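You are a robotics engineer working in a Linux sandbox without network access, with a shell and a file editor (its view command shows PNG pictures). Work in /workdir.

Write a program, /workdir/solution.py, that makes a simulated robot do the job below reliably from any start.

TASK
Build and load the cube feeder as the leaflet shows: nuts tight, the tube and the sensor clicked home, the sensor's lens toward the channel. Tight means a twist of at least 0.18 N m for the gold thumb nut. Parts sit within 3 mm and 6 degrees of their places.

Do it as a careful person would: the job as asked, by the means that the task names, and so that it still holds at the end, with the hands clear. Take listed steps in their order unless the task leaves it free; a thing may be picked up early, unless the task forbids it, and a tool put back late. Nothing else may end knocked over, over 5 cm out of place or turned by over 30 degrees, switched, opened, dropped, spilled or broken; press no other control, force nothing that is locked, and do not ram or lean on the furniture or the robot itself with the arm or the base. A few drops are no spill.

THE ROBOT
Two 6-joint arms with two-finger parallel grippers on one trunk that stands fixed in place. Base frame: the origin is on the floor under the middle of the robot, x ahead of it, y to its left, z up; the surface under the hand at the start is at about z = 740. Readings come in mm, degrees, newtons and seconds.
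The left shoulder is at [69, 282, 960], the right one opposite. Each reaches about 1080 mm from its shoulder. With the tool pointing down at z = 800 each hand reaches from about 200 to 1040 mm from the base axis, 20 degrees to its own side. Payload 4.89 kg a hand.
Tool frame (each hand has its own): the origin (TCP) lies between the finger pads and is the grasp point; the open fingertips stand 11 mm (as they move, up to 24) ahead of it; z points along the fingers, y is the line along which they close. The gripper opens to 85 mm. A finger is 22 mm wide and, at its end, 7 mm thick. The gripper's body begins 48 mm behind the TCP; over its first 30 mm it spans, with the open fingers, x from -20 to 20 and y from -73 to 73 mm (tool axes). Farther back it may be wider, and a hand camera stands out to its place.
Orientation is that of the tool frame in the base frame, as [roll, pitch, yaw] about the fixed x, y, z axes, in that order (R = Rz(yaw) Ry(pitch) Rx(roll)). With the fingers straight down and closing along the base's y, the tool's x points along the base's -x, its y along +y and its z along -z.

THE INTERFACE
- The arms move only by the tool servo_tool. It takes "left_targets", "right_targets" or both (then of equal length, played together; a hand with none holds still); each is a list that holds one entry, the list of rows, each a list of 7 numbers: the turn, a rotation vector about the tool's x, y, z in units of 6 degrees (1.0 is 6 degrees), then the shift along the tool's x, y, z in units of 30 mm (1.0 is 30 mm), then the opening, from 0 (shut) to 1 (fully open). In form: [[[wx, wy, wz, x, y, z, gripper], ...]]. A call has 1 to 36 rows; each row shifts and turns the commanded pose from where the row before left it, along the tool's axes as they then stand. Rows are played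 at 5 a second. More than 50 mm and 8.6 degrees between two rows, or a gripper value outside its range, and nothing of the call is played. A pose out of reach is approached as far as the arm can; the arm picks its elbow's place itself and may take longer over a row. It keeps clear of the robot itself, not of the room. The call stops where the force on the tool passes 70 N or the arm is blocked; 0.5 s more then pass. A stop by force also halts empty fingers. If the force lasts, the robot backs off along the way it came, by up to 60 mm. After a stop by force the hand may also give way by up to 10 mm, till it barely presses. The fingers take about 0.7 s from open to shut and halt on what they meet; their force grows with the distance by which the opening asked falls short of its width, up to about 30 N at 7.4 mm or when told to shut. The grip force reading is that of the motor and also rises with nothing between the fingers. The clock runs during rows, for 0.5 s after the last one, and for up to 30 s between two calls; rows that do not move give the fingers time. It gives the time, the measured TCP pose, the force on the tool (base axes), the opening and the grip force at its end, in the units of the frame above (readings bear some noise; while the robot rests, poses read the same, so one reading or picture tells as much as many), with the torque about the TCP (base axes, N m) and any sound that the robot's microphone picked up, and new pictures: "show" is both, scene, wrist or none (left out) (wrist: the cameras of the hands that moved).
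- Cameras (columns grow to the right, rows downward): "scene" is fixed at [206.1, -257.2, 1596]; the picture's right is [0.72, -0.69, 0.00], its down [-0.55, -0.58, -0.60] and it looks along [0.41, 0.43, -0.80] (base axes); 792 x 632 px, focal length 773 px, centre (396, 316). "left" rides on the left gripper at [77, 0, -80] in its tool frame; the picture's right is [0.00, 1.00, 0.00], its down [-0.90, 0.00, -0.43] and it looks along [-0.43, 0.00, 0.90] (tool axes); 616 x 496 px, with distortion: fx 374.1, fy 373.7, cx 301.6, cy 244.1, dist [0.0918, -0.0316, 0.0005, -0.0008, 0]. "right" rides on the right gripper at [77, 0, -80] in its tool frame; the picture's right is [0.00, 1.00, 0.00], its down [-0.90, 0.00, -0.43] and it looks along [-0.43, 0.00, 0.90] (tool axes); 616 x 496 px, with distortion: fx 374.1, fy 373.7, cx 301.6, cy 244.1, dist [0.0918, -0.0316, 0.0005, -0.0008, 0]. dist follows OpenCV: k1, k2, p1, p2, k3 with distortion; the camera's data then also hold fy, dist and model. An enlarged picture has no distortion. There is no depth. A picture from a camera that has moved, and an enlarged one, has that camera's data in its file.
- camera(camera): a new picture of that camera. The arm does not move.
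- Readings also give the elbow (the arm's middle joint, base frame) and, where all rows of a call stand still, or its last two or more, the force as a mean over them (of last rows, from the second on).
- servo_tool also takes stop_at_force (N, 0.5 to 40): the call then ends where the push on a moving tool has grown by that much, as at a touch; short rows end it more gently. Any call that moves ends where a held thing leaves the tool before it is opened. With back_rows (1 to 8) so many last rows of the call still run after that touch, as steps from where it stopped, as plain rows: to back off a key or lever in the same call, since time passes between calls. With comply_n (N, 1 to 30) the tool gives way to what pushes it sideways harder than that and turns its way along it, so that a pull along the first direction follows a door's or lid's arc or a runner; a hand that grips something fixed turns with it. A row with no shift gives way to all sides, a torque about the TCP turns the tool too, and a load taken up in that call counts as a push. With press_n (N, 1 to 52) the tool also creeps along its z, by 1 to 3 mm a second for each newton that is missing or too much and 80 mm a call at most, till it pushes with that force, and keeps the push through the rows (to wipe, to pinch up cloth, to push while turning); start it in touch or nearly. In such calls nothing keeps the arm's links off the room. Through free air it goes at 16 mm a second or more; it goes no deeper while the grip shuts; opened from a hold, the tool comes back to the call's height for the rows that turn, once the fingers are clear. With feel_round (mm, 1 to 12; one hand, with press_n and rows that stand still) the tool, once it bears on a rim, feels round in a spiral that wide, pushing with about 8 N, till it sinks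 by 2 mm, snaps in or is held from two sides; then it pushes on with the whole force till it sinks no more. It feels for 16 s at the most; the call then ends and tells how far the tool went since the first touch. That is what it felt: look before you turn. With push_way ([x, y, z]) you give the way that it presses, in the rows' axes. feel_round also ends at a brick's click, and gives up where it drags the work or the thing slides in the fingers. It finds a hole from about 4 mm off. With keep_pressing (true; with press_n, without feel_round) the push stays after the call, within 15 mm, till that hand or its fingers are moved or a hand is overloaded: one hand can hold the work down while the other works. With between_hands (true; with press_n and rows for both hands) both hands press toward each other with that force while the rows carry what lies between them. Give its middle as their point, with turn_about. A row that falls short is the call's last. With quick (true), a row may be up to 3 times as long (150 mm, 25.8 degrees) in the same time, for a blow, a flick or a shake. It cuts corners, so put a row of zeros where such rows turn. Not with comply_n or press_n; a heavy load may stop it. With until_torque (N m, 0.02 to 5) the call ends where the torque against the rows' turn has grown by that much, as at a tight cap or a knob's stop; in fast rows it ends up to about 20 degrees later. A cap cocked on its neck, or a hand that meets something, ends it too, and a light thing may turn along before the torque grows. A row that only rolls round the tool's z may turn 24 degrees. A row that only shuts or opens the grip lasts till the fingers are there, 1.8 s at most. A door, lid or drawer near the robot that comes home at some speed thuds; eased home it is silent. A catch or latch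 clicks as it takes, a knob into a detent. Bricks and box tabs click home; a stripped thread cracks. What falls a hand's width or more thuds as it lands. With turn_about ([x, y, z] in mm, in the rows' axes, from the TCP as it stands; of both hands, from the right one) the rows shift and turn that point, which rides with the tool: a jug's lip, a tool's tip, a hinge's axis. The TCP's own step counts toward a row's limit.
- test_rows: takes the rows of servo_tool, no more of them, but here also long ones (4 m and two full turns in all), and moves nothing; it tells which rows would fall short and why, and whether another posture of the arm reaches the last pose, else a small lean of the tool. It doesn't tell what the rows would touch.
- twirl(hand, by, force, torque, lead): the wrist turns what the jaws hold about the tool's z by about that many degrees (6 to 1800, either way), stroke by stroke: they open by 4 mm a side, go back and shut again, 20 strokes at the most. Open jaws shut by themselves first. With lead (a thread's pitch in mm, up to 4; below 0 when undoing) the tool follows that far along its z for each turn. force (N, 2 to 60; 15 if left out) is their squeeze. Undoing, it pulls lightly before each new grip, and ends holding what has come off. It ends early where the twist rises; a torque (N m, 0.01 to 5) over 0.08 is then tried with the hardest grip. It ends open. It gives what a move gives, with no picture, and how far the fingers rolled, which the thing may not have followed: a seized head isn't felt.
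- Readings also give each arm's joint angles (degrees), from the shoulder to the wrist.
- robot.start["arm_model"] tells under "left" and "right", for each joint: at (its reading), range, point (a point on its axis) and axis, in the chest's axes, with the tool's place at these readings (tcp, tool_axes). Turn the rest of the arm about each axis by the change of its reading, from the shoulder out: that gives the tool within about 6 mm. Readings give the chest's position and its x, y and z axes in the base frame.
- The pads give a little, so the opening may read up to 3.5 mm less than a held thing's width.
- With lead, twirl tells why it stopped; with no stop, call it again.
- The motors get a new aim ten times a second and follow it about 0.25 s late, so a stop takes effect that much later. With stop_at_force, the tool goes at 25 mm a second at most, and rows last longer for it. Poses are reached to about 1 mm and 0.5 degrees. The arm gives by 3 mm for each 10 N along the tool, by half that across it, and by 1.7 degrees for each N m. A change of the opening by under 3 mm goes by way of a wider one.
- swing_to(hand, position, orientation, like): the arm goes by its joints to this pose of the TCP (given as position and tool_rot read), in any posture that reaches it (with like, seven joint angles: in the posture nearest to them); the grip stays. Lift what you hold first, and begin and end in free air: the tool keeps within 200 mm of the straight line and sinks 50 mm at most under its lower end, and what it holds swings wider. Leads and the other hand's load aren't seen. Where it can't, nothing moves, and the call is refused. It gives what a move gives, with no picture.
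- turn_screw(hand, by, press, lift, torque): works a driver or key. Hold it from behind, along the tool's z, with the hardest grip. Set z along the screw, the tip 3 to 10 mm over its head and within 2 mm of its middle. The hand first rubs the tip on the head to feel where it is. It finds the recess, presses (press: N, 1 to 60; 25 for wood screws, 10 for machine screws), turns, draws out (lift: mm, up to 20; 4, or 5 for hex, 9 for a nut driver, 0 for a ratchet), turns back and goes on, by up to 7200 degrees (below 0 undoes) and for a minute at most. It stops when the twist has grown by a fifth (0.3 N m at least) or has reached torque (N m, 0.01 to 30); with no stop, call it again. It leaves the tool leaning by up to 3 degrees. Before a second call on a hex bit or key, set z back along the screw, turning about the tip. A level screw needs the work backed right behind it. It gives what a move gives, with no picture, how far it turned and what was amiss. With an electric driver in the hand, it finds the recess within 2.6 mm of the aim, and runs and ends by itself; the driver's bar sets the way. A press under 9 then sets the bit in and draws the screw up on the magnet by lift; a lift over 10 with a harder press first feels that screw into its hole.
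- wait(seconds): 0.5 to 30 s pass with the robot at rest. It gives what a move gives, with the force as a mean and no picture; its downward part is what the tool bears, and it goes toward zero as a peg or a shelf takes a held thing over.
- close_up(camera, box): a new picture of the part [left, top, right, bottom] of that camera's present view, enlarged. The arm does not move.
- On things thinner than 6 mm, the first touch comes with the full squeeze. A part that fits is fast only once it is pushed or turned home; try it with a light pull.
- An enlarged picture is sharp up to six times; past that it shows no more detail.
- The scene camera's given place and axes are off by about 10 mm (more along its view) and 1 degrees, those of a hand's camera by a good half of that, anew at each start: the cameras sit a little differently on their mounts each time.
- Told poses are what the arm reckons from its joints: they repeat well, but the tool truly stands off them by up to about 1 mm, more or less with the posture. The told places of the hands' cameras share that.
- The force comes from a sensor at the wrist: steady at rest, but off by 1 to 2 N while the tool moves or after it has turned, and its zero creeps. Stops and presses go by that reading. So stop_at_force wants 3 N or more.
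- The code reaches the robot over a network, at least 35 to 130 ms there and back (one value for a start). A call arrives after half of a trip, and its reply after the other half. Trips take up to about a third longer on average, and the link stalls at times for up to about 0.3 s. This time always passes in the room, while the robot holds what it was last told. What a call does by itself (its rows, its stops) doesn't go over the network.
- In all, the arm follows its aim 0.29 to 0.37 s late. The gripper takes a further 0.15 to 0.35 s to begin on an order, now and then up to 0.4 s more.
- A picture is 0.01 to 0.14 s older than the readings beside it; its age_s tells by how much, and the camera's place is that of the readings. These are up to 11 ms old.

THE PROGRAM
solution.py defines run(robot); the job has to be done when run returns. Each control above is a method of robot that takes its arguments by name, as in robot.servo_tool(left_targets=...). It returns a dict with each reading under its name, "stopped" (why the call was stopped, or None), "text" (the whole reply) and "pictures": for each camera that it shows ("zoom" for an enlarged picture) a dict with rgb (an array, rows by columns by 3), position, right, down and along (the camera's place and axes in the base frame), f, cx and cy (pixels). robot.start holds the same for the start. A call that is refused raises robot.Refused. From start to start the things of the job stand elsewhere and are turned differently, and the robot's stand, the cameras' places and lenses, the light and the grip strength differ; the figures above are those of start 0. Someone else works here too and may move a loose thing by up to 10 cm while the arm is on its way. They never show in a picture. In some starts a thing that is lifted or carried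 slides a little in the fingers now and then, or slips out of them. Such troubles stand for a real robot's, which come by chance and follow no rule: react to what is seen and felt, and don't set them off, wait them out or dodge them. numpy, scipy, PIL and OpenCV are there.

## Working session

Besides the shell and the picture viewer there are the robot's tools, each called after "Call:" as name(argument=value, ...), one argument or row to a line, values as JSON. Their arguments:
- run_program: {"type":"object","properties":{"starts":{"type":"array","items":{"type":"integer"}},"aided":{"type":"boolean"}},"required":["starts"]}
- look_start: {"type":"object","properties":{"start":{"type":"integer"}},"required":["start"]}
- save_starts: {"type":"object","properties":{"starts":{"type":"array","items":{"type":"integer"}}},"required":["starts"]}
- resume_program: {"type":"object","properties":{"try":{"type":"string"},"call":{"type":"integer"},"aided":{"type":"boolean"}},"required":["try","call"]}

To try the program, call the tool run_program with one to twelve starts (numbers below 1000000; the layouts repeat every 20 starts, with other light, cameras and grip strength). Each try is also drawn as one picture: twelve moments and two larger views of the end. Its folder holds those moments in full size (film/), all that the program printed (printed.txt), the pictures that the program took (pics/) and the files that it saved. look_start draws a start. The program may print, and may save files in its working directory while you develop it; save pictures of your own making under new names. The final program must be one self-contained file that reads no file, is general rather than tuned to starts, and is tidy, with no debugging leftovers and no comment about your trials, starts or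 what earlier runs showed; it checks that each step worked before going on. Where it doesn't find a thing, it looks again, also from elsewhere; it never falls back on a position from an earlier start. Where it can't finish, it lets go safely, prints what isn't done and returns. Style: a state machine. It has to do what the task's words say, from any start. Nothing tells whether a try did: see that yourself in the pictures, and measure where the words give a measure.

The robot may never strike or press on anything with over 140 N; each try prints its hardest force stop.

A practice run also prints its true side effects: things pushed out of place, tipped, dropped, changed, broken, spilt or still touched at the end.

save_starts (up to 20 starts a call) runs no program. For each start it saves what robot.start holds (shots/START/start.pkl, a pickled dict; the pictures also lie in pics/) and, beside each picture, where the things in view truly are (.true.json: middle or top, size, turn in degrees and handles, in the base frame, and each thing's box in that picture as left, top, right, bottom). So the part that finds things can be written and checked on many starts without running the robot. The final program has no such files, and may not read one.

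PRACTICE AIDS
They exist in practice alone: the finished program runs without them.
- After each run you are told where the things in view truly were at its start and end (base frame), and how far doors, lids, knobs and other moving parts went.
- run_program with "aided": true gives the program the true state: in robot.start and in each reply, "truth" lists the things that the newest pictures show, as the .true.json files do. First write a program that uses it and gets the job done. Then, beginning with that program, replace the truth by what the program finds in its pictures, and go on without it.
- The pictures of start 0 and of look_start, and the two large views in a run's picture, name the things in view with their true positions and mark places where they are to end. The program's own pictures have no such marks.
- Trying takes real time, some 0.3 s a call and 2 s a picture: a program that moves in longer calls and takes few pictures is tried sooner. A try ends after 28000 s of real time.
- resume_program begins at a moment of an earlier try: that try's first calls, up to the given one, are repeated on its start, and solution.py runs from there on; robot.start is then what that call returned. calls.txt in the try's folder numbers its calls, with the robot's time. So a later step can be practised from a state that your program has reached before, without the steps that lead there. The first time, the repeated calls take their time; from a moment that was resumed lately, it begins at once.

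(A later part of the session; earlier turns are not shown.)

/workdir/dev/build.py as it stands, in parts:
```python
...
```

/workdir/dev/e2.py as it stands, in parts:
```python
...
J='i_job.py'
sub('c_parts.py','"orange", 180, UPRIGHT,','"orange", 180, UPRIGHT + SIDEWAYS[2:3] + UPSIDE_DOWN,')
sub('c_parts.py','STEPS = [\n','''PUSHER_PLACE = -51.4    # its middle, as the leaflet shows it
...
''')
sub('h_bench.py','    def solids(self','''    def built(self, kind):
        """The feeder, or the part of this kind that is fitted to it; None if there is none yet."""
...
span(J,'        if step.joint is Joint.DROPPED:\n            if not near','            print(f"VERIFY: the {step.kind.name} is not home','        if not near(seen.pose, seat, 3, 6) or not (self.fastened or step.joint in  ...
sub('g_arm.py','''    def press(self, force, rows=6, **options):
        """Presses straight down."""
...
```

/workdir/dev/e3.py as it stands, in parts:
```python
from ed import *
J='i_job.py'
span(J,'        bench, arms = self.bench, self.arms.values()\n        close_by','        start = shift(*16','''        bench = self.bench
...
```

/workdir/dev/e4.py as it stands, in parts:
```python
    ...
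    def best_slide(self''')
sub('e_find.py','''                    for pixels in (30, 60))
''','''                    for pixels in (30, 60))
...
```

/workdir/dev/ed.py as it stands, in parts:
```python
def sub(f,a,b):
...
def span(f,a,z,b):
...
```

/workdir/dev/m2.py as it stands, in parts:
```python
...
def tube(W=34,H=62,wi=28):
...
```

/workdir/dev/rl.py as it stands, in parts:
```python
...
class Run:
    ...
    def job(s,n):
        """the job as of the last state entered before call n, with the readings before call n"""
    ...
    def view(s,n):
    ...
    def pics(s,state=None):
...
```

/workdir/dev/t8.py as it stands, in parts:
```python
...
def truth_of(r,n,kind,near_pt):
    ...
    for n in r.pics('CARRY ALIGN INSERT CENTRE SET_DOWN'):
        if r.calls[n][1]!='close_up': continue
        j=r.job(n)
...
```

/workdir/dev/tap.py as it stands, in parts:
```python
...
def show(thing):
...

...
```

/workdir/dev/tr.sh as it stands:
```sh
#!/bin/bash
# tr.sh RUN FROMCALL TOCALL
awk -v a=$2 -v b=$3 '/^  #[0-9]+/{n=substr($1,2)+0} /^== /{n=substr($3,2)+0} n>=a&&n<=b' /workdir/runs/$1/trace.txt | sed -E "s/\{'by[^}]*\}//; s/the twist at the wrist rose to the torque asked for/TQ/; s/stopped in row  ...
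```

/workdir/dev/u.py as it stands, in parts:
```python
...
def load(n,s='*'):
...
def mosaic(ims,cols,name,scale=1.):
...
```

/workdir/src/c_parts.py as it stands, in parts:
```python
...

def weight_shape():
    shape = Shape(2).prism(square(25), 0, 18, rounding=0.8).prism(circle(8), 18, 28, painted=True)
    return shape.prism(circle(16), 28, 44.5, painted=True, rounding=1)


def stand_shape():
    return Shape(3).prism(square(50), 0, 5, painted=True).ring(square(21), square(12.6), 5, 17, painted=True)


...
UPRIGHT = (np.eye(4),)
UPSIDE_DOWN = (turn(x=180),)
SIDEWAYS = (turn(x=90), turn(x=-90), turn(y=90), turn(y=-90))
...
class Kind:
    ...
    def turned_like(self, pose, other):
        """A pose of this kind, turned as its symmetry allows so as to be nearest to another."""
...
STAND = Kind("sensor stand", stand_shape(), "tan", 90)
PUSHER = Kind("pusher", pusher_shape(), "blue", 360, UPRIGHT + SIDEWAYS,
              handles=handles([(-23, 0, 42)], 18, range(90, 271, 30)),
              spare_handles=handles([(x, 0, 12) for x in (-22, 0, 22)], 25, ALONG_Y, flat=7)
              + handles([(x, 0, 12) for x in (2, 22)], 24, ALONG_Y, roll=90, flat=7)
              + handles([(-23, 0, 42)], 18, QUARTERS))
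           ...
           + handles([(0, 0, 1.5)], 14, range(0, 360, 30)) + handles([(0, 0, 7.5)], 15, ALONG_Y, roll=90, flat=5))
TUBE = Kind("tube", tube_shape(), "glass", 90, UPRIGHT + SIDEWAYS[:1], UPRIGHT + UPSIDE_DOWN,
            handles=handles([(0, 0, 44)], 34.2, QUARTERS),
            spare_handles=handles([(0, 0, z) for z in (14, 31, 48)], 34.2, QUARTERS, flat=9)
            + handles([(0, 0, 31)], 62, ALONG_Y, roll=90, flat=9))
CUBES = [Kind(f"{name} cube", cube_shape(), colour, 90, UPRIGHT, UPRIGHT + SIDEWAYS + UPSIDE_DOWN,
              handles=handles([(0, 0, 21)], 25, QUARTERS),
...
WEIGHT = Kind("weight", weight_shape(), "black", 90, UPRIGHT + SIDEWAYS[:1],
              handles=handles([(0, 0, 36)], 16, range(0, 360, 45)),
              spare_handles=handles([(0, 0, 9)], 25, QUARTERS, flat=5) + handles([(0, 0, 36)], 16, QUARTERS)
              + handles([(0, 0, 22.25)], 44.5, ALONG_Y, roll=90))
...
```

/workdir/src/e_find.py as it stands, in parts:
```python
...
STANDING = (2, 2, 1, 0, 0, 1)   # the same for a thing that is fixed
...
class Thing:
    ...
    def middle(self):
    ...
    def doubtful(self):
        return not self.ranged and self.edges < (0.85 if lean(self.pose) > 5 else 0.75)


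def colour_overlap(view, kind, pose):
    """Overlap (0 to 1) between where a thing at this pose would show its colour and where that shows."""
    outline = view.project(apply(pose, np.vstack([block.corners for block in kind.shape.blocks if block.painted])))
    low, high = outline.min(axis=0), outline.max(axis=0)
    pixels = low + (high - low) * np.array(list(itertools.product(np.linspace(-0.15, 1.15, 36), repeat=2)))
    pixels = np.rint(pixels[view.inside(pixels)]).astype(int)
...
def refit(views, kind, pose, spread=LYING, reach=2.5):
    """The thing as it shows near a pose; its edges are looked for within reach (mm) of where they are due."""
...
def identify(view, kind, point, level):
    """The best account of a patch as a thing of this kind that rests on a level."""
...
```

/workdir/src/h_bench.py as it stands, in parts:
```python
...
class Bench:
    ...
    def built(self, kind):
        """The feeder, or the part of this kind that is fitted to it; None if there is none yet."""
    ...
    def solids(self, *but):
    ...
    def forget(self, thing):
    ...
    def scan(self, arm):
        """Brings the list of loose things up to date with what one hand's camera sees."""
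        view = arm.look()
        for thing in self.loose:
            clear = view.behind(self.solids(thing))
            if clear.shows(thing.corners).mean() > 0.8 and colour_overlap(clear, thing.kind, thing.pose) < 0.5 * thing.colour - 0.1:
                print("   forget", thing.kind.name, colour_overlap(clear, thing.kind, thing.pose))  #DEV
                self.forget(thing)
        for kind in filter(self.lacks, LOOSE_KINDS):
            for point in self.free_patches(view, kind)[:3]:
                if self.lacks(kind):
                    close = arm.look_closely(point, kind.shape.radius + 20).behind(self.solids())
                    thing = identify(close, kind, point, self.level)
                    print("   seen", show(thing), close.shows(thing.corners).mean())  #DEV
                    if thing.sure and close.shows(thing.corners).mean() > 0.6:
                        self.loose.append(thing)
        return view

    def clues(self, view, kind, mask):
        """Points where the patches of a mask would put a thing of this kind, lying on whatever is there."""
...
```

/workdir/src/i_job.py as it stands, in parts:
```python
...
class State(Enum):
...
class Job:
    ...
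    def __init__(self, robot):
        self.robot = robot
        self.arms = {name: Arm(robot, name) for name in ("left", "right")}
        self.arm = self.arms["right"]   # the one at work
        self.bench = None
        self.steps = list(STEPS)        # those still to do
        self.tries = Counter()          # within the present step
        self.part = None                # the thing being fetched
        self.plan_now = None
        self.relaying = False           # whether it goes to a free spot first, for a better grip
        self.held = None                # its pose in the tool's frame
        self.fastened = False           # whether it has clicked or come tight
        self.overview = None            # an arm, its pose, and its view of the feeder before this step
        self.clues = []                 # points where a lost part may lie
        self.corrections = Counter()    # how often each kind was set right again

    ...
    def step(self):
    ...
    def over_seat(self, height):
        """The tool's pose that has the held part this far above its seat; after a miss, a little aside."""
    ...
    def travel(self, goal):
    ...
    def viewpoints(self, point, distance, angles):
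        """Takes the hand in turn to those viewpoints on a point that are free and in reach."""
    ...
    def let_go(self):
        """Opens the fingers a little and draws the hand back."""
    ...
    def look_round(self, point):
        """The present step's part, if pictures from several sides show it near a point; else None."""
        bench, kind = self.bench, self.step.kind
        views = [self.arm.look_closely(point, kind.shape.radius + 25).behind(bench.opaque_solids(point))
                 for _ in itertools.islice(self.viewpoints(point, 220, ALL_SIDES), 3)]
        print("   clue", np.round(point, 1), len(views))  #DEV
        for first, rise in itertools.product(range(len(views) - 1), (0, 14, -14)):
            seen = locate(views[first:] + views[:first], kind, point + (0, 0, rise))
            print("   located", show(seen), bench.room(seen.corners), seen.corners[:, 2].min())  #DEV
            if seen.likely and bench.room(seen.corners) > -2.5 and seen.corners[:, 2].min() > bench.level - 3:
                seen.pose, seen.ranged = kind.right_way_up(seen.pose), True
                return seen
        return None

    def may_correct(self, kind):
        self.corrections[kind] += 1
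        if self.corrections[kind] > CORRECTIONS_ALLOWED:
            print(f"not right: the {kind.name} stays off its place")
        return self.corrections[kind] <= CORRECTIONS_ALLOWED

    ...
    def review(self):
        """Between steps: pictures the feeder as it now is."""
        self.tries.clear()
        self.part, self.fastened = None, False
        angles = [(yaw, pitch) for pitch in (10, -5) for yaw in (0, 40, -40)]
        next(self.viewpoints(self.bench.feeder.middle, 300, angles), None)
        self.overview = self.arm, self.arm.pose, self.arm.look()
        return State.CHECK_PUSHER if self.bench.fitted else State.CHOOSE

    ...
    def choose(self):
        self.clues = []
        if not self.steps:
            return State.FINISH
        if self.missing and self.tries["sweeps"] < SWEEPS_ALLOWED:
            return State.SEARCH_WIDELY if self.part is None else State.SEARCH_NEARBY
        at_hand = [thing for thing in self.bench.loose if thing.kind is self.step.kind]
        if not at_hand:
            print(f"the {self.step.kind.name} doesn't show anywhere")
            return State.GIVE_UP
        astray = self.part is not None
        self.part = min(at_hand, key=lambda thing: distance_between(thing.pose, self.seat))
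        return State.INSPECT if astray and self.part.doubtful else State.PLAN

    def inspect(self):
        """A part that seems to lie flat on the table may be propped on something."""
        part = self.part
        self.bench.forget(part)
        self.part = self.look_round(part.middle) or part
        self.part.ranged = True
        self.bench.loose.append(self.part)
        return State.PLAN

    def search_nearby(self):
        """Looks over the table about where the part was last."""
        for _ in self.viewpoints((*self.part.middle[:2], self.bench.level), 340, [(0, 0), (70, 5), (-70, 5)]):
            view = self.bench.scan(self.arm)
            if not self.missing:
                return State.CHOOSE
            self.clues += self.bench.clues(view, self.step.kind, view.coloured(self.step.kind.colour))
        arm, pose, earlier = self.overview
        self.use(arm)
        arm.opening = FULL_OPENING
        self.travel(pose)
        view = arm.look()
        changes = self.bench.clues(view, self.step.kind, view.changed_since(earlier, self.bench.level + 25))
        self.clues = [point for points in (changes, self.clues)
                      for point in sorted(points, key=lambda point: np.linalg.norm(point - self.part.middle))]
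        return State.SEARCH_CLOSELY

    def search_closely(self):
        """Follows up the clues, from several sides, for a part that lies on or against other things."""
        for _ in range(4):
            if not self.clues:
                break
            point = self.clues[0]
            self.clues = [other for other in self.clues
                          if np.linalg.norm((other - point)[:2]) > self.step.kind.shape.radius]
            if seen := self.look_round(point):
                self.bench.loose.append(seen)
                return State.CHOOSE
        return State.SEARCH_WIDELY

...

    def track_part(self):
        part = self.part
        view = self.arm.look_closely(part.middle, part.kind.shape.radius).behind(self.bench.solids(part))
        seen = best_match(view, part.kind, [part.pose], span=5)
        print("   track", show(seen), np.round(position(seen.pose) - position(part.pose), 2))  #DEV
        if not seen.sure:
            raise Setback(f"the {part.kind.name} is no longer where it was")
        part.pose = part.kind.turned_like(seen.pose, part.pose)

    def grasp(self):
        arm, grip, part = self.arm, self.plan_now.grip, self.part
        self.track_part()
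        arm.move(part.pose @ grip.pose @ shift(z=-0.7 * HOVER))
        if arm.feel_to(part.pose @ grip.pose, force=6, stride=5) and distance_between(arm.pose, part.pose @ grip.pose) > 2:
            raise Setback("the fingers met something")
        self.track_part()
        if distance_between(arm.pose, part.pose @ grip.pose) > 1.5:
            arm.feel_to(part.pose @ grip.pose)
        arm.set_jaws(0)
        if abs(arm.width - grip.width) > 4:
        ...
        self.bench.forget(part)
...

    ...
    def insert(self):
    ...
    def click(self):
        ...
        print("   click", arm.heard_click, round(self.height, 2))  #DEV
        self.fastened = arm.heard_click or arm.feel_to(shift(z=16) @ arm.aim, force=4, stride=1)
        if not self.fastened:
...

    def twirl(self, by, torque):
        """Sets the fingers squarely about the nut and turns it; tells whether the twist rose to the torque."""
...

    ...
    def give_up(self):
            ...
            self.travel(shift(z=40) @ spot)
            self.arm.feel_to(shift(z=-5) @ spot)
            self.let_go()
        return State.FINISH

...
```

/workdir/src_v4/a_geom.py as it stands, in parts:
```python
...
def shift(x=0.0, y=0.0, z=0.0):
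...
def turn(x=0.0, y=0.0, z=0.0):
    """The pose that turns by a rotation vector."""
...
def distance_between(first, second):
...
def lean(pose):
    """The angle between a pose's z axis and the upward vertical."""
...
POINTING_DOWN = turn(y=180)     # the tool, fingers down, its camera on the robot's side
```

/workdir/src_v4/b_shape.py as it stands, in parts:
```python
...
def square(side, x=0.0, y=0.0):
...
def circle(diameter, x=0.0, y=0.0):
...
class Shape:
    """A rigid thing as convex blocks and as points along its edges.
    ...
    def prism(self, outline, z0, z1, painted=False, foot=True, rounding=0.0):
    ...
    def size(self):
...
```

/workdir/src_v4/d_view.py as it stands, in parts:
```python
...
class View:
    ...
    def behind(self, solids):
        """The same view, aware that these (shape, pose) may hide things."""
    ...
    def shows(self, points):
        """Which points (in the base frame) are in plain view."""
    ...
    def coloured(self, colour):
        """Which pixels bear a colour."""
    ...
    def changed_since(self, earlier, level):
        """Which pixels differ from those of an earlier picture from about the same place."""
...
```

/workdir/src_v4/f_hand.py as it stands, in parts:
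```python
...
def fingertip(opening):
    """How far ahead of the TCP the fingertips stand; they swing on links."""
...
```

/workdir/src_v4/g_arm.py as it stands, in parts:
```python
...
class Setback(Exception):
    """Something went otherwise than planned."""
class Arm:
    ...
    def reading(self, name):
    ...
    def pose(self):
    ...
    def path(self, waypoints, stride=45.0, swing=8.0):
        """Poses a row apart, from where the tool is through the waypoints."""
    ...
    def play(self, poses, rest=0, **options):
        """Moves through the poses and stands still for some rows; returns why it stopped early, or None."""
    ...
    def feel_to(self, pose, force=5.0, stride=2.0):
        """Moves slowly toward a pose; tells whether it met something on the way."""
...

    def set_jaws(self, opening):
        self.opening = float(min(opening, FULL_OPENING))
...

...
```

View /workdir/pics/a.png

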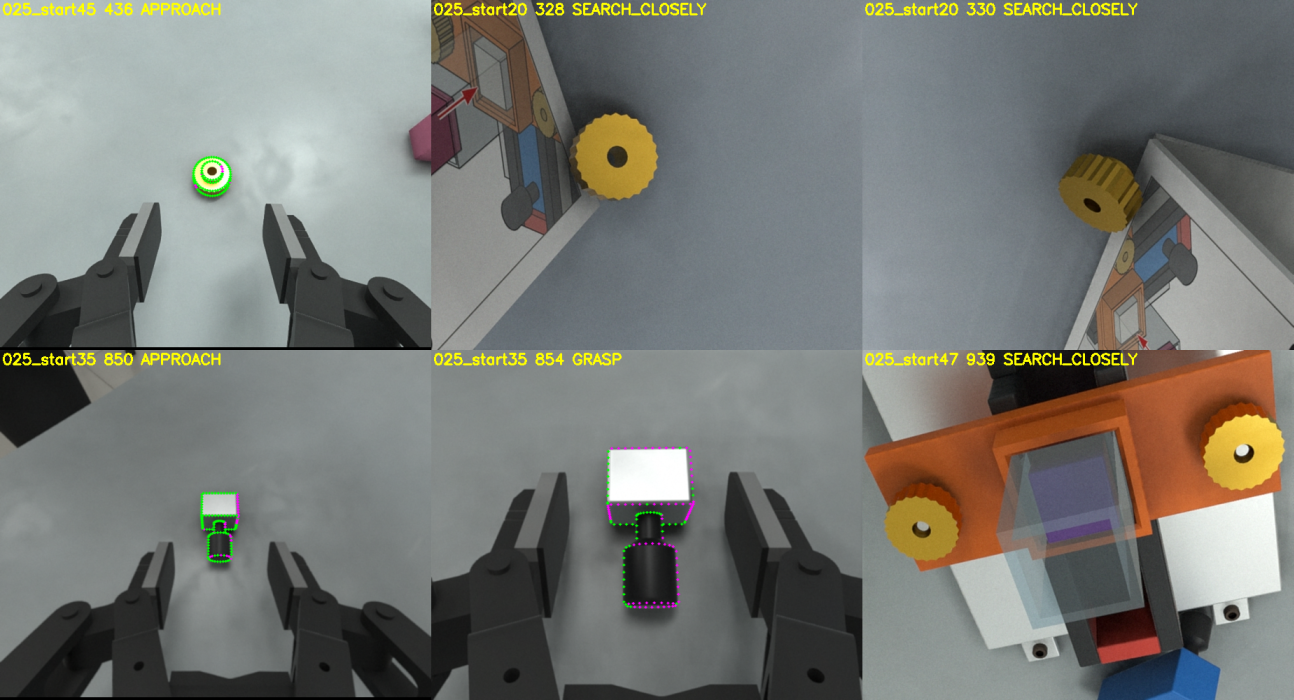

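```bash
cd /workdir; cat > dev/h_rock.py <<'EOF'

def HOOK(job):
    bench = job.bench; arm = job.arm; tube = bench.built(TUBE)
    def tell(w):
        r = job.robot.camera(camera=arm.name)
        print("T", w, [(t['name'][:6], t['centre'], t['tilt']) for t in r['truth'] if t['name'] in ('purple cube', 'magazine tube')], arm.reading("force"))
    tool = TUBE.turned_like(tube.pose, arm.pose @ POINTING_DOWN) @ shift(z=36) @ POINTING_DOWN @ shift(z=9 - fingertip(34.2))
    arm.opening = 46
    job.travel(shift(z=50) @ tool)
    tell("before")
    arm.feel_to(tool, stride=5)
    arm.set_jaws(0)
    tell("gripped")
    for d in (1.0, 2.0, 3.0):
        home = arm.aim
        for x, y in ((1, 0), (-1, 0), (0, 1), (0, -1)):
            arm.play([arm.aim, shift(x * d, y * d) @ home], rest=2)
            tell((d, x, y))
        arm.play([arm.aim, home], rest=2)
    job.let_go()
    tell("end")
    return State.DONE
EOF
python dev/build.py resume 025_start47 878 dev/h_rock.py; sed -n 878,879p runs/025_start47/calls.txt | cut -c1-100
```

```text
resume at VERIFY
2154 lines
878 2716.1 s servo_tool
879 2720.7 s servo_tool
```

Call:
resume_program(
  try="025_start47",
  call=878,
  aided=true,
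)

```text
start 47: the program ran to its end; ended at 2748 s after 35 calls; force stops 0; side effects: none; picture: runs/026_start47/film.png
truly, at the start (base frame, mm): blue pusher middle [737.0, 223.0, 765.0], turned 74.0 degrees; orange bridge middle [541.0, 162.0, 751.0], turned -81.0 degrees; purple cube middle [511.0, 1.0, 752.0], turned 67.0 degrees; white cube middle [838.0, 16.0, 752.0], turned -50.0 degrees; pink cube middle [814.0, -80.0, 752.0], turned -74.0 degrees; steel weight middle [732.0, -156.0, 762.0], turned -2.0 degrees; gold thumb nut middle [794.0, -127.0, 747.0], turned -86.0 degrees; gold thumb nut middle [491.0, -295.0, 747.0], turned -48.0 degrees; magazine tube middle [486.0, -216.0, 771.0], turned -114.0 degrees; green sensor middle [801.0, 148.0, 762.0], turned 107.0 degrees; sensor stand middle [665.0, 355.0, 748.0], turned -90.0 degrees; scrap tray middle [715.0, 550.0, 751.0], turned -93.0 degrees; feeder leaflet middle [974.0, 10.0, 873.0], turned -90.0 degrees
truly, at the end (base frame, mm): blue pusher middle [687.0, 147.0, 755.0], turned 41.0 degrees; orange bridge middle [695.0, 10.0, 796.0], turned -90.0 degrees; purple cube middle [695.0, 11.0, 770.0], turned 90.0 degrees; white cube middle [838.0, 16.0, 752.0], turned -50.0 degrees; pink cube middle [814.0, -80.0, 752.0], turned -74.0 degrees; steel weight middle [732.0, -156.0, 762.0], turned -2.0 degrees; gold thumb nut middle [639.0, 10.0, 800.0], turned -54.0 degrees; gold thumb nut middle [751.0, 10.0, 800.0], turned -150.0 degrees; magazine tube middle [696.0, 10.0, 824.0], turned 0.0 degrees; green sensor middle [743.0, -65.0, 772.0], turned -90.0 degrees; feeder leaflet middle [974.0, 10.0, 873.0], turned -90.0 degrees; sensor stand middle [665.0, 355.0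, 748.0], turned -90.0 degrees
done 0 real 30 s {'servo_tool': 20, 'camera': 10}
T (1.0, 0, -1) [('purple', [695.0, 11.0, 770.0], 0), ('magazi', [696.0 x1; T (2.0, 1, 0) [('purple', [695.0, 11.0, 770.0], 0), ('magazi', [696.0, x1; T (2.0, -1, 0) [('purple', [695.0, 11.0, 770.0], 0), ('magazi', [695.0 x1; T (2.0, 0, 1) [('purple', [695.0, 11.0, 770.0], 0), ('magazi', [695.0, x1; T (2.0, 0, -1) [('purple', [695.0, 11.0, 770.0], 0), ('magazi', [696.0 x1; T (3.0, 1, 0) [('purple', [695.0, 11.0, 770.0], 0), ('magazi', [696.0, x1; T (3.0, -1, 0) [('purple', [695.0, 11.0, 770.0], 0), ('magazi', [695.0 x1; T (3.0, 0, 1) [('purple', [695.0, 11.0, 770.0], 0), ('magazi', [695.0, x1; T (3.0, 0, -1) [('purple', [695.0, 11.0, 770.0], 0), ('magazi', [696.0 x1; T end [('purple', [695.0, 11.0, 770.0], 0), ('magazi', [696.0, 10.0, 8 x1
```

```bash
cd /workdir; grep "^T" runs/026_start47/trace.txt | sed "s/\.0//g; s/'//g" | head -11; grep -B3 -A3 "   click" runs/025_start47/trace.txt | tail -8 | cut -c1-200;  grep -h "verify tube.* e0.[6-9]" runs/02[45]_*/trace.txt | cut -c1-120
```

```text
T before [(purple, [695, 11, 804], 8), (magazi, [696, 10, 824], 179)] [-1.1  0.7  0. ]
T gripped [(purple, [695, 11, 804], 8), (magazi, [696, 10, 824], 179)] [0.5 0.4 0. ]
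T (1, 1, 0) [(purple, [695, 11, 804], 8), (magazi, [696, 10, 824], 179)] [-0.1  0.6 -0.3]
T (1, -1, 0) [(purple, [694, 11, 804], 8), (magazi, [695, 10, 824], 179)] [ 0.  -0.1  0.1]
T (1, 0, 1) [(purple, [695, 11, 804], 8), (magazi, [695, 11, 824], 179)] [-0.7 -1.9  0. ]
T (1, 0, -1) [(purple, [695, 11, 770], 0), (magazi, [696, 10, 824], 179)] [ 0.4  1.6 -0.6]
T (2, 1, 0) [(purple, [695, 11, 770], 0), (magazi, [696, 10, 824], 179)] [-4.3  0.9 -0.1]
T (2, -1, 0) [(purple, [695, 11, 770], 0), (magazi, [695, 10, 824], 179)] [ 2.1  0.3 -0.7]
T (2, 0, 1) [(purple, [695, 11, 770], 0), (magazi, [695, 11, 824], 180)] [-1.3 -3.  -0.7]
T (2, 0, -1) [(purple, [695, 11, 770], 0), (magazi, [696, 10, 824], 179)] [-2.1  3.6  0.3]
T (3, 1, 0) [(purple, [695, 11, 770], 0), (magazi, [696, 10, 824], 179)] [-5.4  2.1  0.7]
--
   height 0.73 [0.21 0.69 0.73]
== CLICK @742 tube
  #743 servo r n6 {'press_n': 20.0} t2302 p[695.3, 10.4, 852.2] r[179.7, 0.0, 180.0] f[-3.8, -2.3, 17.8] tz0.00 w34.0 g30 
   click False 0.53
  #744 servo r n17 {'stop_at_force': 4} t2303 p[695.3, 10.6, 852.3] r[179.9, 0.0, 180.0] f[-0.4, 0.2, 1.0] tz0.01 w34.0 g30 stopped in row 3 (right hand): the force on the tool changed by as much as w
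== RELEASE @744 tube
  #745 servo r n5  t2306 p[695.3, 10.6, 852.2] r[179.9, 0.0, 180.0] f[0.1, -0.6, -0.2] tz0.01 w44.5 g0 
   verify tube [694.7 159.9 824.7] yaw 0.1 lean 0.1 e0.99 c0.18 [-0.18 -0.06  0.53] [-0.   0.1  0.2] [1.08, 0.64, 0.53]
   verify tube [744.  110.6 825. ] yaw 0.6 lean 0.1 e0.88 c0.01 [-0.15 -0.    0.6 ] [-0.  -0.1  0.3] [0.89, 0.55, 0.4]
   verify tube [795.   10.8 824.6] yaw 0.5 lean 0.1 e0.99 c0.09 [-0.18 -0.09  0.63] [ 0.1 -0.1  0.1] [1.03, 0.54, 0.48]
   verify tube [693.7 109.6 824.2] yaw 90.3 lean 0.2 e0.96 c0.03 [0.02 0.37 0.68] [ 0.2 -0.1  0.1] [0.98, 0.76, 0.5]
   verify tube [694.9   9.3 823.8] yaw 0.4 lean 0.1 e0.97 c0.04 [ 0.11  0.05 -0.25] [-0.   0.1  0.1] [1.0, 0.52, 0.55]
   verify tube [745.5 160.  824.4] yaw 1.2 lean 0.1 e0.92 c0.03 [-0.01 -0.12  0.55] [ 0.  -0.1  0.9] [0.93, 0.61, 0.55]
   verify tube [645.    9.4 824.4] yaw 90.7 lean 0.0 e0.87 c0.13 [ 0.   -0.08  0.06] [0.  0.  0.4] [0.93, 0.68, 0.46]
   verify tube [744.4 110.  824.3] yaw 90.8 lean 0.1 e0.86 c0.03 [0.07 0.15 0.29] [0.1 0.  0.6] [0.87, 0.64, 0.52]
   verify tube [644.5  60.3 824.3] yaw 90.7 lean 0.1 e0.87 c0.04 [0.07 0.06 0.38] [-0.  -0.1  0.3] [0.89, 0.63, 0.47]
   verify tube [643.6  60.2 824.6] yaw 0.2 lean 0.1 e0.91 c0.02 [-0.28 -0.02  0.83] [ 0.  -0.1 -0.3] [0.92, 0.74, 0.43]
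   verify tube [644.7 110.6 824.5] yaw 0.2 lean 1.1 e0.71 c0.02 [-0.5   0.49  0.68] [1.1 0.1 0.1] [0.72, 0.59, 0.6]
   verify tube [694.6 160.1 825.3] yaw 90.4 lean 2.9 e0.87 c0.22 [0.31 1.68 1.22] [ 2.9 -0.4  0.4] [0.98, 1.01, 0.51]
   verify tube [745.7 109.9 824.3] yaw 89.7 lean 0.1 e0.82 c0.00 [0.01 0.04 0.02] [ 0.1 -0.1  0.3] [0.82, 0.51, 0.34]
   verify tube [744.7  59.2 824.6] yaw 90.6 lean 0.1 e0.86 c0.04 [0.   0.36 0.9 ] [-0.1 -0.   0.1] [0.87, 0.63, 0.54]
   verify tube [746.4 107.9 824.5] yaw 0.5 lean 1.6 e0.68 c0.04 [ 3.09 -1.47  0.49] [-1.4 -0.8 -0.1] [0.7, 0.78, 0.61]
   verify tube [743.5 108.4 824.9] yaw 0.6 lean 0.1 e0.99 c0.42 [-0.21 -0.55  0.8 ] [-0.  -0.1 -0.2] [1.2, 0.95, 0.89]
   verify tube [645.2  59.3 825.7] yaw 0.4 lean 1.4 e0.69 c0.22 [-0.1   0.15  1.67] [0.5 1.3 0.1] [0.8, 0.87, 0.65]
   verify tube [644.7  59.2 824.7] yaw 0.5 lean 0.1 e0.97 c0.46 [-0.21 -0.73  0.82] [-0.1  0.   0. ] [1.2, 0.81, 0.86]
   verify tube [695.1  10.3 823.9] yaw 0.4 lean 0.0 e0.96 c0.11 [-0.32  0.37  0.74] [-0.   0.   0.1] [1.01, 0.54, 0.49]
```

```bash
cd /workdir; for d in runs/0{12,18,19,23,24,25}_*; do echo -n "$(basename $d | sed s/_start/./): $(grep '   click' $d/trace.txt | awk '{printf "%s%s ",substr($2,1,1),$3}')| "; done; echo; grep -h -A1 "click False" runs/0{12,18,19,23,24,25}_*/trace.txt | cut -c1-190; grep -h -B1 "click True" runs/024_*/trace.txt | grep -o " f\[.*" | sed -E 's/tz[^ ]* //' | head -24
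```

```text
012.10: T-0.33 | 012.11: T0.39 T0.49 | 012.4: T0.31 T-0.23 | 012.5: T0.08 T0.16 | 012.6: T-0.19 T0.8 | 012.7: T-0.23 | 012.8: T-0.06 T0.43 | 012.9: T-0.34 T1.88 | 018.13: | 018.14: | 018.15: | 018.16: T0.38 | 019.10: T-1.27 T0.97 | 019.11: T0.02 T-0.01 | 019.4: T-0.29 T-0.1 | 019.5: T-0.06 T0.22 | 019.6: T-0.78 T0.52 | 019.7: T0.1 T0.63 | 019.8: T-0.14 | 019.9: T-0.95 T0.41 | 023.12: T-0.36 | 023.13: T-0.33 | 023.14: T-0.5 T0.51 | 023.15: T0.07 | 023.16: T-0.86 | 023.17: T-0.31 F0.51 | 024.20: T-0.4 T0.91 | 024.21: T-0.43 T0.31 | 024.22: T0.21 T0.45 | 024.23: T-0.69 T0.35 | 024.32: T-0.56 T0.13 | 024.33: T-0.74 T0.64 | 024.34: T-0.23 T0.18 | 024.35: | 024.36: T0.75 T0.27 | 024.37: T-0.36 T0.52 | 024.38: T-0.51 T1.59 | 024.39: T-0.27 T0.02 | 025.20: T-0.15 T0.72 | 025.35: T-0.44 T0.06 | 025.44: T0.43 T0.42 | 025.45: T-0.12 T0.44 | 025.46: T0.31 T0.72 | 025.47: T0.04 F0.53 | 025.48: T-0.2 | 025.49: T-0.03 | 
   click False 0.51
  #561 servo l n17 {'stop_at_force': 4} t1329 p[655.4, 61.0, 854.5] r[-179.8, -30.0, 179.4] f[-0.4, -0.2, 0.0] tz0.02 w34.6 g30 stopped in row 1 (left hand): the force on the tool changed by
--
   click False 0.53
  #744 servo r n17 {'stop_at_force': 4} t2303 p[695.3, 10.6, 852.3] r[179.9, 0.0, 180.0] f[-0.4, 0.2, 1.0] tz0.01 w34.0 g30 stopped in row 3 (right hand): the force on the tool changed by as
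 f[-5.8, 2.2, 20.3] w22.0 g41 
 f[-8.4, -5.6, 19.5] w33.9 g41 
 f[-3.9, -2.6, 19.3] w23.9 g35 heard: snap
 f[-5.1, -3.1, 19.3] w33.8 g35 
 f[-3.8, 0.7, 18.7] w24.0 g40 
 f[-5.0, -2.1, 19.1] w34.0 g41 
 f[-1.0, 0.5, 18.9] w22.0 g41 heard: snap
 f[-5.4, 2.5, 20.0] w34.0 g41 
 f[-4.5, 3.0, 20.8] w22.1 g33 heard: snap
 f[-4.7, -2.4, 20.6] w34.0 g33 
 f[-6.2, 1.8, 19.9] w22.1 g35 
 f[-2.5, -3.5, 19.8] w34.0 g36 
 f[-5.7, -2.5, 21.2] w23.9 g33 
 f[-6.2, 3.7, 20.2] w33.8 g32 
 f[-4.9, 2.4, 20.4] w23.9 g29 
 f[-5.3, 2.4, 19.1] w34.0 g28 
 f[-4.9, 3.6, 19.9] w24.1 g41 
 f[-5.8, 1.8, 19.2] w34.4 g41 
 f[-5.9, 3.6, 19.9] w22.1 g21 
 f[-4.1, -2.9, 19.6] w34.1 g21 
 f[-5.9, -3.2, 19.8] w22.0 g32 
 f[-4.4, -3.6, 19.6] w33.8 g32 
```

```bash
cd /workdir; dev/tr.sh 025_start47 733 743 | cut -c1-150; echo; dev/tr.sh 023_start17 556 560 | cut -c1-150; echo; grep -h "heard" runs/024_start2[012]/trace.txt | sed -E 's/ p\[.*f\[/ f[/; s/the force on the tool changed[^|]*//' | cut -c1-160; grep -n "heard" runs/025_start47/trace.txt runs/023_start17/trace.txt | sed -E 's/ servo.*heard/ heard/' | cut -d: -f3- | tr '\n' ';'
```

```text
#733 r n9  t2288 p[626.4 -155.9 799.2] r[179.9 0.1 -179.5] f[-0.1 0.2 -0.1] tz0.00 w58.3 g0 
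track tube [ 626.2 -156.   771.1] yaw 0.7 lean 0.0 e1.00 c0.95 [ 0.3  -0.22  0.  ]
#735 r n1  t2290 p[626.4 -155.9 799.3] r[179.9 0.1 -179.5] f[0.0 -0.5 0.5] tz0.00 w34.0 g31 
#736 r n6  t2292 p[626.5 -155.8 823.6] r[179.9 0.1 -179.5] f[-0.2 -0.3 -0.8] tz0.00 w34.0 g31 
== CARRY @736 tube
held tube [ 626.3 -155.9  795.4] yaw 0.8 lean 0.0 e0.95 c0.92 [ 0.08 -0.12 -0.04] [-0.  -0.  -0.1]
#738 r n11  t2295 p[695.1 10.7 878.7] r[179.9 0.0 180.0] f[-0.7 -0.4 -0.9] tz0.00 w34.0 g31 
== ALIGN @738 tube
held tube [694.8  10.4 850.3] yaw 0.4 lean 0.1 e1.00 c0.35 [ 0.04 -0.2   0.25] [ 0.   0.  -0.1]
base bridge [695.3   9.9 795.2] yaw 90.2 lean 0.0 e0.85 c0.99 [ 0.37 -0.44  0.17]
#741 r n4  t2297 p[695.2 10.5 868.6] r[179.9 0.0 180.0] f[-0.5 0.1 -0.6] tz-0.01 w34.0 g31 
== INSERT @741 tube
#742 r n13  t2300 p[695.0 10.4 852.4] r[179.9 0.0 180.0] f[-0.2 0.1 0.9] tz-0.02 w34.0 g31 stop 13 force on the tool chan
height 0.73 [0.21 0.69 0.73]
== CLICK @742 tube
#743 r n6 {'press_n': 20.0} t2302 p[695.3 10.4 852.2] r[179.7 0.0 180.0] f[-3.8 -2.3 17.8] tz0.00 w34.0 g30 
click False 0.53

#558 l n4  t1322 p[655.1 61.2 871.1] r[-179.7 -30.0 179.3] f[-2.7 -2.7 -4.4] tz-0.18 w34.6 g30 
== INSERT @558 tube
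#559 l n14  t1326 p[655.2 61.1 854.5] r[-179.7 -30.0 179.4] f[0.6 0.2 -0.2] tz0.02 w34.6 g30 stop 14 force on the tool chan
height 0.59 [-0.22 -0.07  0.59]
== CLICK @559 tube
#560 l n6 {'press_n': 20.0} t1328 p[655.4 61.0 854.4] r[-179.8 -30.1 179.4] f[-3.4 1.6 21.7] tz0.01 w34.6 g29 
click False 0.51

  #164 servo l n12 {'stop_at_force': 5.0} t304 f[0.0, -0.5, 0.3] tz0.00 w22.0 g41 heard: snap | stopped in row 12 (left hand): 
  #290 servo r n13 {'stop_at_force': 5.0} t868 f[-1.5, -0.9, 0.6] tz-0.01 w33.9 g41 heard: snap | stopped in row 13 (right hand): 
  #97 servo l n6 {'press_n': 20.0} t170 f[-3.9, -2.6, 19.3] tz0.00 w23.9 g35 heard: snap
  #211 servo r n14 {'stop_at_force': 5.0} t720 f[-2.3, -0.7, -0.8] tz0.00 w33.8 g35 heard: snap | stopped in row 14 (right hand): 
  #112 servo l n12 {'stop_at_force': 5.0} t190 f[0.3, -0.9, 0.6] tz-0.01 w24.0 g41 heard: snap | stopped in row 12 (left hand): 
  #155 servo r n14  t260 f[1.0, 0.3, -0.4] tz-0.03 w0.0 g33 heard: thud | stopped in row 13 (right hand): the held thing left the tool; the commanded pose is no
  #281 servo r n13 {'stop_at_force': 5.0} t839 f[-1.6, -0.1, -0.4] tz-0.04 w34.0 g41 heard: snap | stopped in row 13 (right hand): 
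  #483 heard: snap | stopped in row 12 (right hand): the force on the tool changed by as much as was asked; the commanded pose now lies on the row's line, as far along as the tool got;  #167 heard: thud | stopped in row 12 (left hand): the held thing left the tool; the commanded pose is now the measured one;  #297 heard: snap | stopped in row 12 (left hand): the force on the tool changed by as much as was asked; the commanded pose now lies on the row's line, as far along as the tool got;  #581 heard: thud;  #629 heard: thud;  #820 heard: thud;
```

```bash
cd /workdir/dev; cat > t34.py <<'EOF'
from t8 import *
for d in sorted(glob.glob('/workdir/runs/01[2-9]_*')+glob.glob('/workdir/runs/02[0-5]_*')):
    if not os.path.exists(d+'/log.pkl'): continue
    L=pickle.load(open(d+'/log.pkl','rb')); tr=open(d+'/trace.txt').read()
    ts=[t for c in L['calls'] for t in c[3].get('truth',[]) if t['name']=='magazine tube']
    if ts and 'done: tube' in tr and max(t['tilt'] for t in ts)>60: print(os.path.basename(d),ts[-1],[l for l in tr.split('\n') if l.startswith('   click')][-1])
EOF
python t34.py
```

```text
018_start16 {'name': 'magazine tube', 'centre': [650.0, 29.0, 757.0], 'size': [34.0, 34.0, 62.0], 'yaw': -163.0, 'tilt': 90, 'foot_top_z': [740.0, 774.0]}    click True 0.38
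023_start12 {'name': 'magazine tube', 'centre': [705.0, -47.0, 793.0], 'size': [34.0, 34.0, 62.0], 'yaw': 113.0, 'tilt': 65, 'foot_top_z': [758.0, 827.0]}    click True -0.36
023_start13 {'name': 'magazine tube', 'centre': [747.0, 203.0, 814.0], 'size': [34.0, 34.0, 62.0], 'yaw': 90.0, 'tilt': 120, 'foot_top_z': [782.0, 846.0]}    click True -0.33
023_start17 {'name': 'magazine tube', 'centre': [645.0, 61.0, 824.0], 'size': [34.0, 34.0, 62.0], 'yaw': 90.0, 'tilt': 180, 'foot_top_z': [793.0, 855.0]}    click False 0.51
025_start20 {'name': 'magazine tube', 'centre': [695.0, 160.0, 824.0], 'size': [34.0, 34.0, 62.0], 'yaw': 180.0, 'tilt': 0, 'foot_top_z': [793.0, 855.0]}    click True 0.72
025_start35 {'name': 'magazine tube', 'centre': [746.0, 110.0, 824.0], 'size': [34.0, 34.0, 62.0], 'yaw': -91.0, 'tilt': 0, 'foot_top_z': [793.0, 855.0]}    click True 0.06
025_start44 {'name': 'magazine tube', 'centre': [745.0, 60.0, 824.0], 'size': [34.0, 34.0, 62.0], 'yaw': 91.0, 'tilt': 0, 'foot_top_z': [793.0, 855.0]}    click True 0.42
025_start46 {'name': 'magazine tube', 'centre': [645.0, 60.0, 824.0], 'size': [34.0, 34.0, 62.0], 'yaw': 0.0, 'tilt': 0, 'foot_top_z': [793.0, 855.0]}    click True 0.72
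025_start47 {'name': 'magazine tube', 'centre': [696.0, 10.0, 824.0], 'size': [34.0, 34.0, 62.0], 'yaw': 0.0, 'tilt': 179, 'foot_top_z': [793.0, 856.0]}    click False 0.53
025_start49 {'name': 'magazine tube', 'centre': [718.0, -122.0, 757.0], 'size': [34.0, 34.0, 62.0], 'yaw': -26.0, 'tilt': 90, 'foot_top_z': [740.0, 774.0]}    click True -0.03
```

```bash
cd /workdir/dev; cat > t35.py <<'EOF'
from t8 import *
ims=[]
for name in ('025_start47','024_start21'):
    r=Run(name); ns=[n for n in r.pics('GRASP CARRY') if r.calls[n][1]=='close_up' and r.job(n).step.kind is TUBE]
    for n in (ns[-3],ns[-1]):
        j,v=r.view(n); t=truth_of(r,n,TUBE,np.zeros(3)); im=np.clip((v.rgb-np.median(v.rgb))*2.2+130,0,255).astype(np.uint8).copy(); cv2.putText(im,'%s tilt %s'%(name,t['tilt']),(3,20),0,.7,(255,255,0),2); ims.append(im[:,100:520])
mosaic(ims,4,'a',0.75)
EOF
python t35.py
```

```text
(no output)
```

View /workdir/pics/a.png

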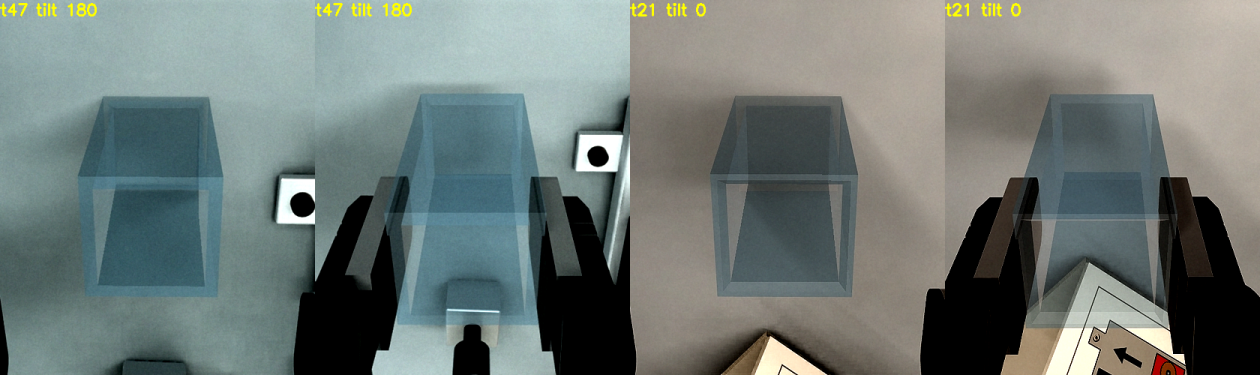

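```bash
cd /workdir/dev; cat > t36.py <<'EOF'
from t8 import *
from scipy.optimize import minimize
S=[]
for name in ('025_start35','025_start45','024_start21','025_start44'):
    r=Run(name); ns=[n for n in r.pics('GRASP') if r.job(n).step.kind is WEIGHT]
    for n in ns[:6:1]:
        j,v=r.view(n); S.append((v.behind(j.bench.solids(j.part)),j.part.pose))
def kind(p):
    a,h,rd,ds,z1,dk,z2=p
    s=Shape(2).prism(square(a),0,h,rounding=rd).prism(circle(ds),h,z1,painted=True).prism(circle(dk),z1,z2,painted=True,rounding=1)
    return Kind('weight',s,'black',90)
def score(p): return [refit([v],kind(p),P,(3,3,.5,.3,.3,3)).edges for v,P in S]
p=[25,18,.8,8,28,16,44.5]; best=np.mean(score(p)); print(len(S),np.round(score(p),2))
for it in range(3):
    for i in range(7):
        for d in (.4,-.4):
            while True:
                q=list(p); q[i]+=d; s=np.mean(score(q))
                if s>best+.002: p,best=q,s
                else: break
print(np.round(p,1),best,np.round(score(p),2))
r=Run('024_start21'); print({t['name']:t['size'] for c in r.L['calls'] for t in c[3].get('truth',[])})
EOF
python t36.py
```

```text
20 [0.8  0.86 0.68 0.81 0.64 0.55 0.63 0.65 0.73 0.69 0.67 0.   0.76 0.82 0.65 0.83 0.87 0.8  0.66 0.7 ]
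[24.6 17.6  0.4  7.6 28.4 16.  44.1] 0.7698099531617755 [0.87 0.92 0.73 0.87 0.77 0.7  0.8  0.82 0.78 0.81 0.87 0.   0.76 0.83 0.81 0.88 0.84 0.76 0.77 0.81]
{'blue pusher': [70.0, 25.0, 50.0], 'orange bridge': [50.0, 140.0, 22.0], 'purple cube': [25.0, 25.0, 25.0], 'white cube': [25.0, 25.0, 25.0], 'pink cube': [25.0, 25.0, 25.0], 'steel weight': [25.0, 25.0, 45.0], 'gold thumb nut': [26.0, 26.0, 15.0], 'magazine tube': [34.0, 34.0, 62.0], 'green sensor': [22.0, 24.0, 44.0], 'sensor stand': [50.0, 50.0, 17.0], 'feeder leaflet': [420.0, 193.0, 265.0], 'scrap tray': [110.0, 110.0, 22.0]}
```

```bash
cd /workdir; cat > /tmp/e5.py <<'EOF'
import sys; sys.path.insert(0,'/workdir/dev')
from ed import *
span('c_parts.py','def weight_shape():','def stand_shape','''def weight_shape():
    shape = Shape(2).prism(square(24.6), 0, 17.7, rounding=0.4).prism(circle(7.6), 17.7, 28.3, painted=True)
    return shape.prism(circle(16), 28.3, 44.3, painted=True, rounding=1)


''')
sub('c_parts.py','"blue", 360, UPRIGHT + SIDEWAYS,','"blue", 360, UPRIGHT + SIDEWAYS + (turn(y=153),),')
sub('c_parts.py','"glass", 90, UPRIGHT + SIDEWAYS[:1], UPRIGHT + UPSIDE_DOWN,','"glass", 90, UPRIGHT + SIDEWAYS[:1],')
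sub('c_parts.py','''CUBES = [Kind(''','''END_FOR_END = shift(z=TUBE.shape.size[2]) @ turn(x=180)     # the tube's ends look alike, but only one clicks
CUBES = [Kind(''')
# B
span('i_job.py','        if not seen.sure:\n            raise Setback(f"the {part.kind.name} is no longer','    def grasp(self):','''        if seen.likely and np.linalg.norm(seen.middle - part.middle) < 12:
            part.pose = part.kind.turned_like(seen.pose, part.pose)
        elif all(np.linalg.norm(point - part.middle) > 4 for point in self.doubted):
            self.doubted.append(part.middle)
            raise Setback(f"the {part.kind.name} is no longer where it was")

''')
sub('i_job.py','''    def track_part(self):
''','''    def track_part(self):
        """Checks that the part is where it is taken to be. One that is found again at a doubted place is trusted."""
''')
sub('i_job.py','''        self.corrections = Counter() ''','''        self.doubted = []               # points where it was found, but didn't show from close by
        self.corrections = Counter() ''')
sub('i_job.py','        self.part, self.fastened = None, False\n','        self.part, self.fastened, self.doubted = None, False, []\n')
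# A
span('i_job.py','        astray = self.part is not None\n','    def search_nearby(self):','''        astray = self.part is not None
        self.adopt(min(at_hand, key=lambda thing: distance_between(thing.pose, self.seat)))
        return State.INSPECT if astray and self.part.doubtful else State.PLAN

    def inspect(self):
        """A part that seems to lie flat on the table may be propped on something."""
        self.bench.forget(self.part)
        self.adopt(self.look_round(self.part.middle) or self.part)
        self.part.ranged = True
        self.bench.loose.append(self.part)
        return State.PLAN

''')
sub('i_job.py','''    def may_correct(self, kind):''','''    def adopt(self, thing):
        """Makes a thing the part at work. The tube is taken to point as nearly as it last did."""
        if thing.kind is TUBE and self.part is not None and thing.pose[:3, 2] @ self.part.pose[:3, 2] < 0:
            thing.pose = thing.pose @ END_FOR_END
        self.part = thing

    def may_correct(self, kind):''')
span('i_job.py','        self.fastened = arm.heard_click or','    def twirl(self','''        self.fastened = arm.heard_click or arm.is_held_down()
        if self.fastened:
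            return State.RELEASE
        if self.part.kind is not TUBE:
            raise Setback(f"the {self.part.kind.name} didn't click")
        print("CLICK: the tube didn't click, so it is turned over")
        arm.feel_to(self.over_seat(0))
        self.held = self.held @ END_FOR_END
        return State.RELEASE

''')
sub('g_arm.py','''    def set_jaws(self, opening):''','''    def is_held_down(self):
        """Whether what the fingers grip stands a light pull."""
        self.play([self.aim], rest=4)
        start = self.pose
        return self.feel_to(shift(z=8) @ self.aim, force=5, stride=1) and distance_between(self.pose, start) < 3

    def set_jaws(self, opening):''')
# C
span('h_bench.py','            clear = view.behind(self.solids(thing))\n','                print("   forget"','''            if thing.is_gone_from(view.behind(self.solids(thing))):
''')
sub('h_bench.py','print("   forget", thing.kind.name, colour_overlap(clear, thing.kind, thing.pose))','print("   forget", thing.kind.name)')
sub('e_find.py','''        return not self.ranged and self.edges < (0.85 if lean(self.pose) > 5 else 0.75)
''','''        return not self.ranged and self.edges < (0.85 if lean(self.pose) > 5 else 0.75)

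    def is_gone_from(self, view):
        """Whether its place is in plain view, and shows neither its colour nor its edges."""
        return (view.shows(self.corners).mean() > 0.8
                and colour_overlap(view, self.kind, self.pose) < 0.5 * self.colour - 0.1
                and refit([view], self.kind, self.pose, STANDING).edges < 0.7)
''')
# E
span('i_job.py','        changes = self.bench.clues(view, self.step.kind, view.changed_since','        return State.SEARCH_CLOSELY','''        changed = view.changed_since(earlier, bench.level + 25)
        ranks = bench.clues(view, kind, changed & view.coloured(kind.colour)), bench.clues(view, kind, changed), self.clues
        self.clues = [point for points in ranks
                      for point in sorted(points, key=lambda point: np.linalg.norm(point - self.part.middle))[:2]]
''')
sub('i_job.py','''        for _ in self.viewpoints((*self.part.middle[:2], self.bench.level), 340, [(0, 0), (70, 5), (-70, 5)]):
            view = self.bench.scan(self.arm)
''','''        bench, kind = self.bench, self.step.kind
        for _ in self.viewpoints((*self.part.middle[:2], bench.level), 340, [(0, 0), (70, 5), (-70, 5)]):
            view = bench.scan(self.arm)
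''')
sub('i_job.py','self.clues += self.bench.clues(view, self.step.kind, view.coloured(self.step.kind.colour))','self.clues += bench.clues(view, kind, view.coloured(kind.colour))')
sub('i_job.py','''        for _ in range(4):
            if not self.clues:''','''        for _ in range(5):
            if not self.clues:''')
sub('i_job.py','''                return seen
        return None

    def adopt''','''                return seen
            if seen.merit < 0.35 and kind is not TUBE:
                break
        return None

    def adopt''')
# G
sub('i_job.py','''            self.arm.feel_to(shift(z=-5) @ spot)
            self.let_go()
''','''            self.arm.feel_to(shift(z=-5) @ spot)
        self.let_go()
''')
EOF
python /tmp/e5.py; python dev/build.py; cd dev; python - <<'EOF'
from t8 import *
r=Run('025_start47')
for n in (76,79):
    n=max(p for p in r.pics() if p<=n); j,v=r.view(n); print(n,r.calls[n][1],show(identify(v.behind(j.bench.solids()),PUSHER,np.array([700,141,752.]),j.bench.level)))
r=Run('025_start45'); j,v=r.view(436); print(j.part.is_gone_from(v.behind(j.bench.solids(j.part))))
import re
for d in sorted(glob.glob('/workdir/runs/02[45]_*')):
    r=Run(os.path.basename(d))
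    for n in r.pics('APPROACH'):
        if r.calls[n][1]!='camera': continue
        j=r.job(n); ts=[t for t in j.bench.loose if t.kind is not STAND and (u:=truth_of(r,n,t.kind,t.middle)) is not None and np.linalg.norm(u['centre']-t.middle)>8]
        if ts:
            j,v=r.view(n)
            for t in j.bench.loose:
                if any(np.allclose(t.pose,x.pose) for x in ts):
                    c=v.behind(j.bench.solids(t))
                    if c.shows(t.corners).mean()>.8: print(r.name,n,t.kind.name,'moved %.0f'%np.linalg.norm(truth_of(r,n,t.kind,t.middle)['centre']-t.middle),t.is_gone_from(c),'%.2f'%refit([c],t.kind,t.pose,STANDING).edges,end='; ')
EOF
```

```text
2160 lines
76 close_up pusher [686.7 147.1 755.5] yaw 41.1 lean 153.0 e0.81 c0.98
79 close_up pusher [686.6 147.1 755.5] yaw 41.1 lean 153.0 e0.87 c0.98
False
024_start22 411 weight moved 68 True 0.00; 025_start47 87 pusher moved 25 False 0.70; 025_start47 115 pusher moved 25 False 0.71; 025_start47 143 pusher moved 26 False 0.72; 025_start47 166 pusher moved 25 False 0.70; 025_start47 194 pusher moved 25 False 0.71; 025_start47 222 pusher moved 25 False 0.73; 025_start47 250 pusher moved 25 False 0.71; 025_start47 278 pusher moved 26 False 0.73; 025_start47 306 pusher moved 25 False 0.70; 025_start47 334 pusher moved 25 False 0.70; 025_start47 362 pusher moved 25 False 0.69; 025_start47 390 pusher moved 25 False 0.71; 025_start47 399 pusher moved 25 False 0.70; 025_start47 524 pusher moved 25 False 0.59; 025_start47 856 pusher moved 25 False 0.66; 025_start48 288 bridge moved 11 False 0.40; 025_start48 301 bridge moved 14 False 0.70; 
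```

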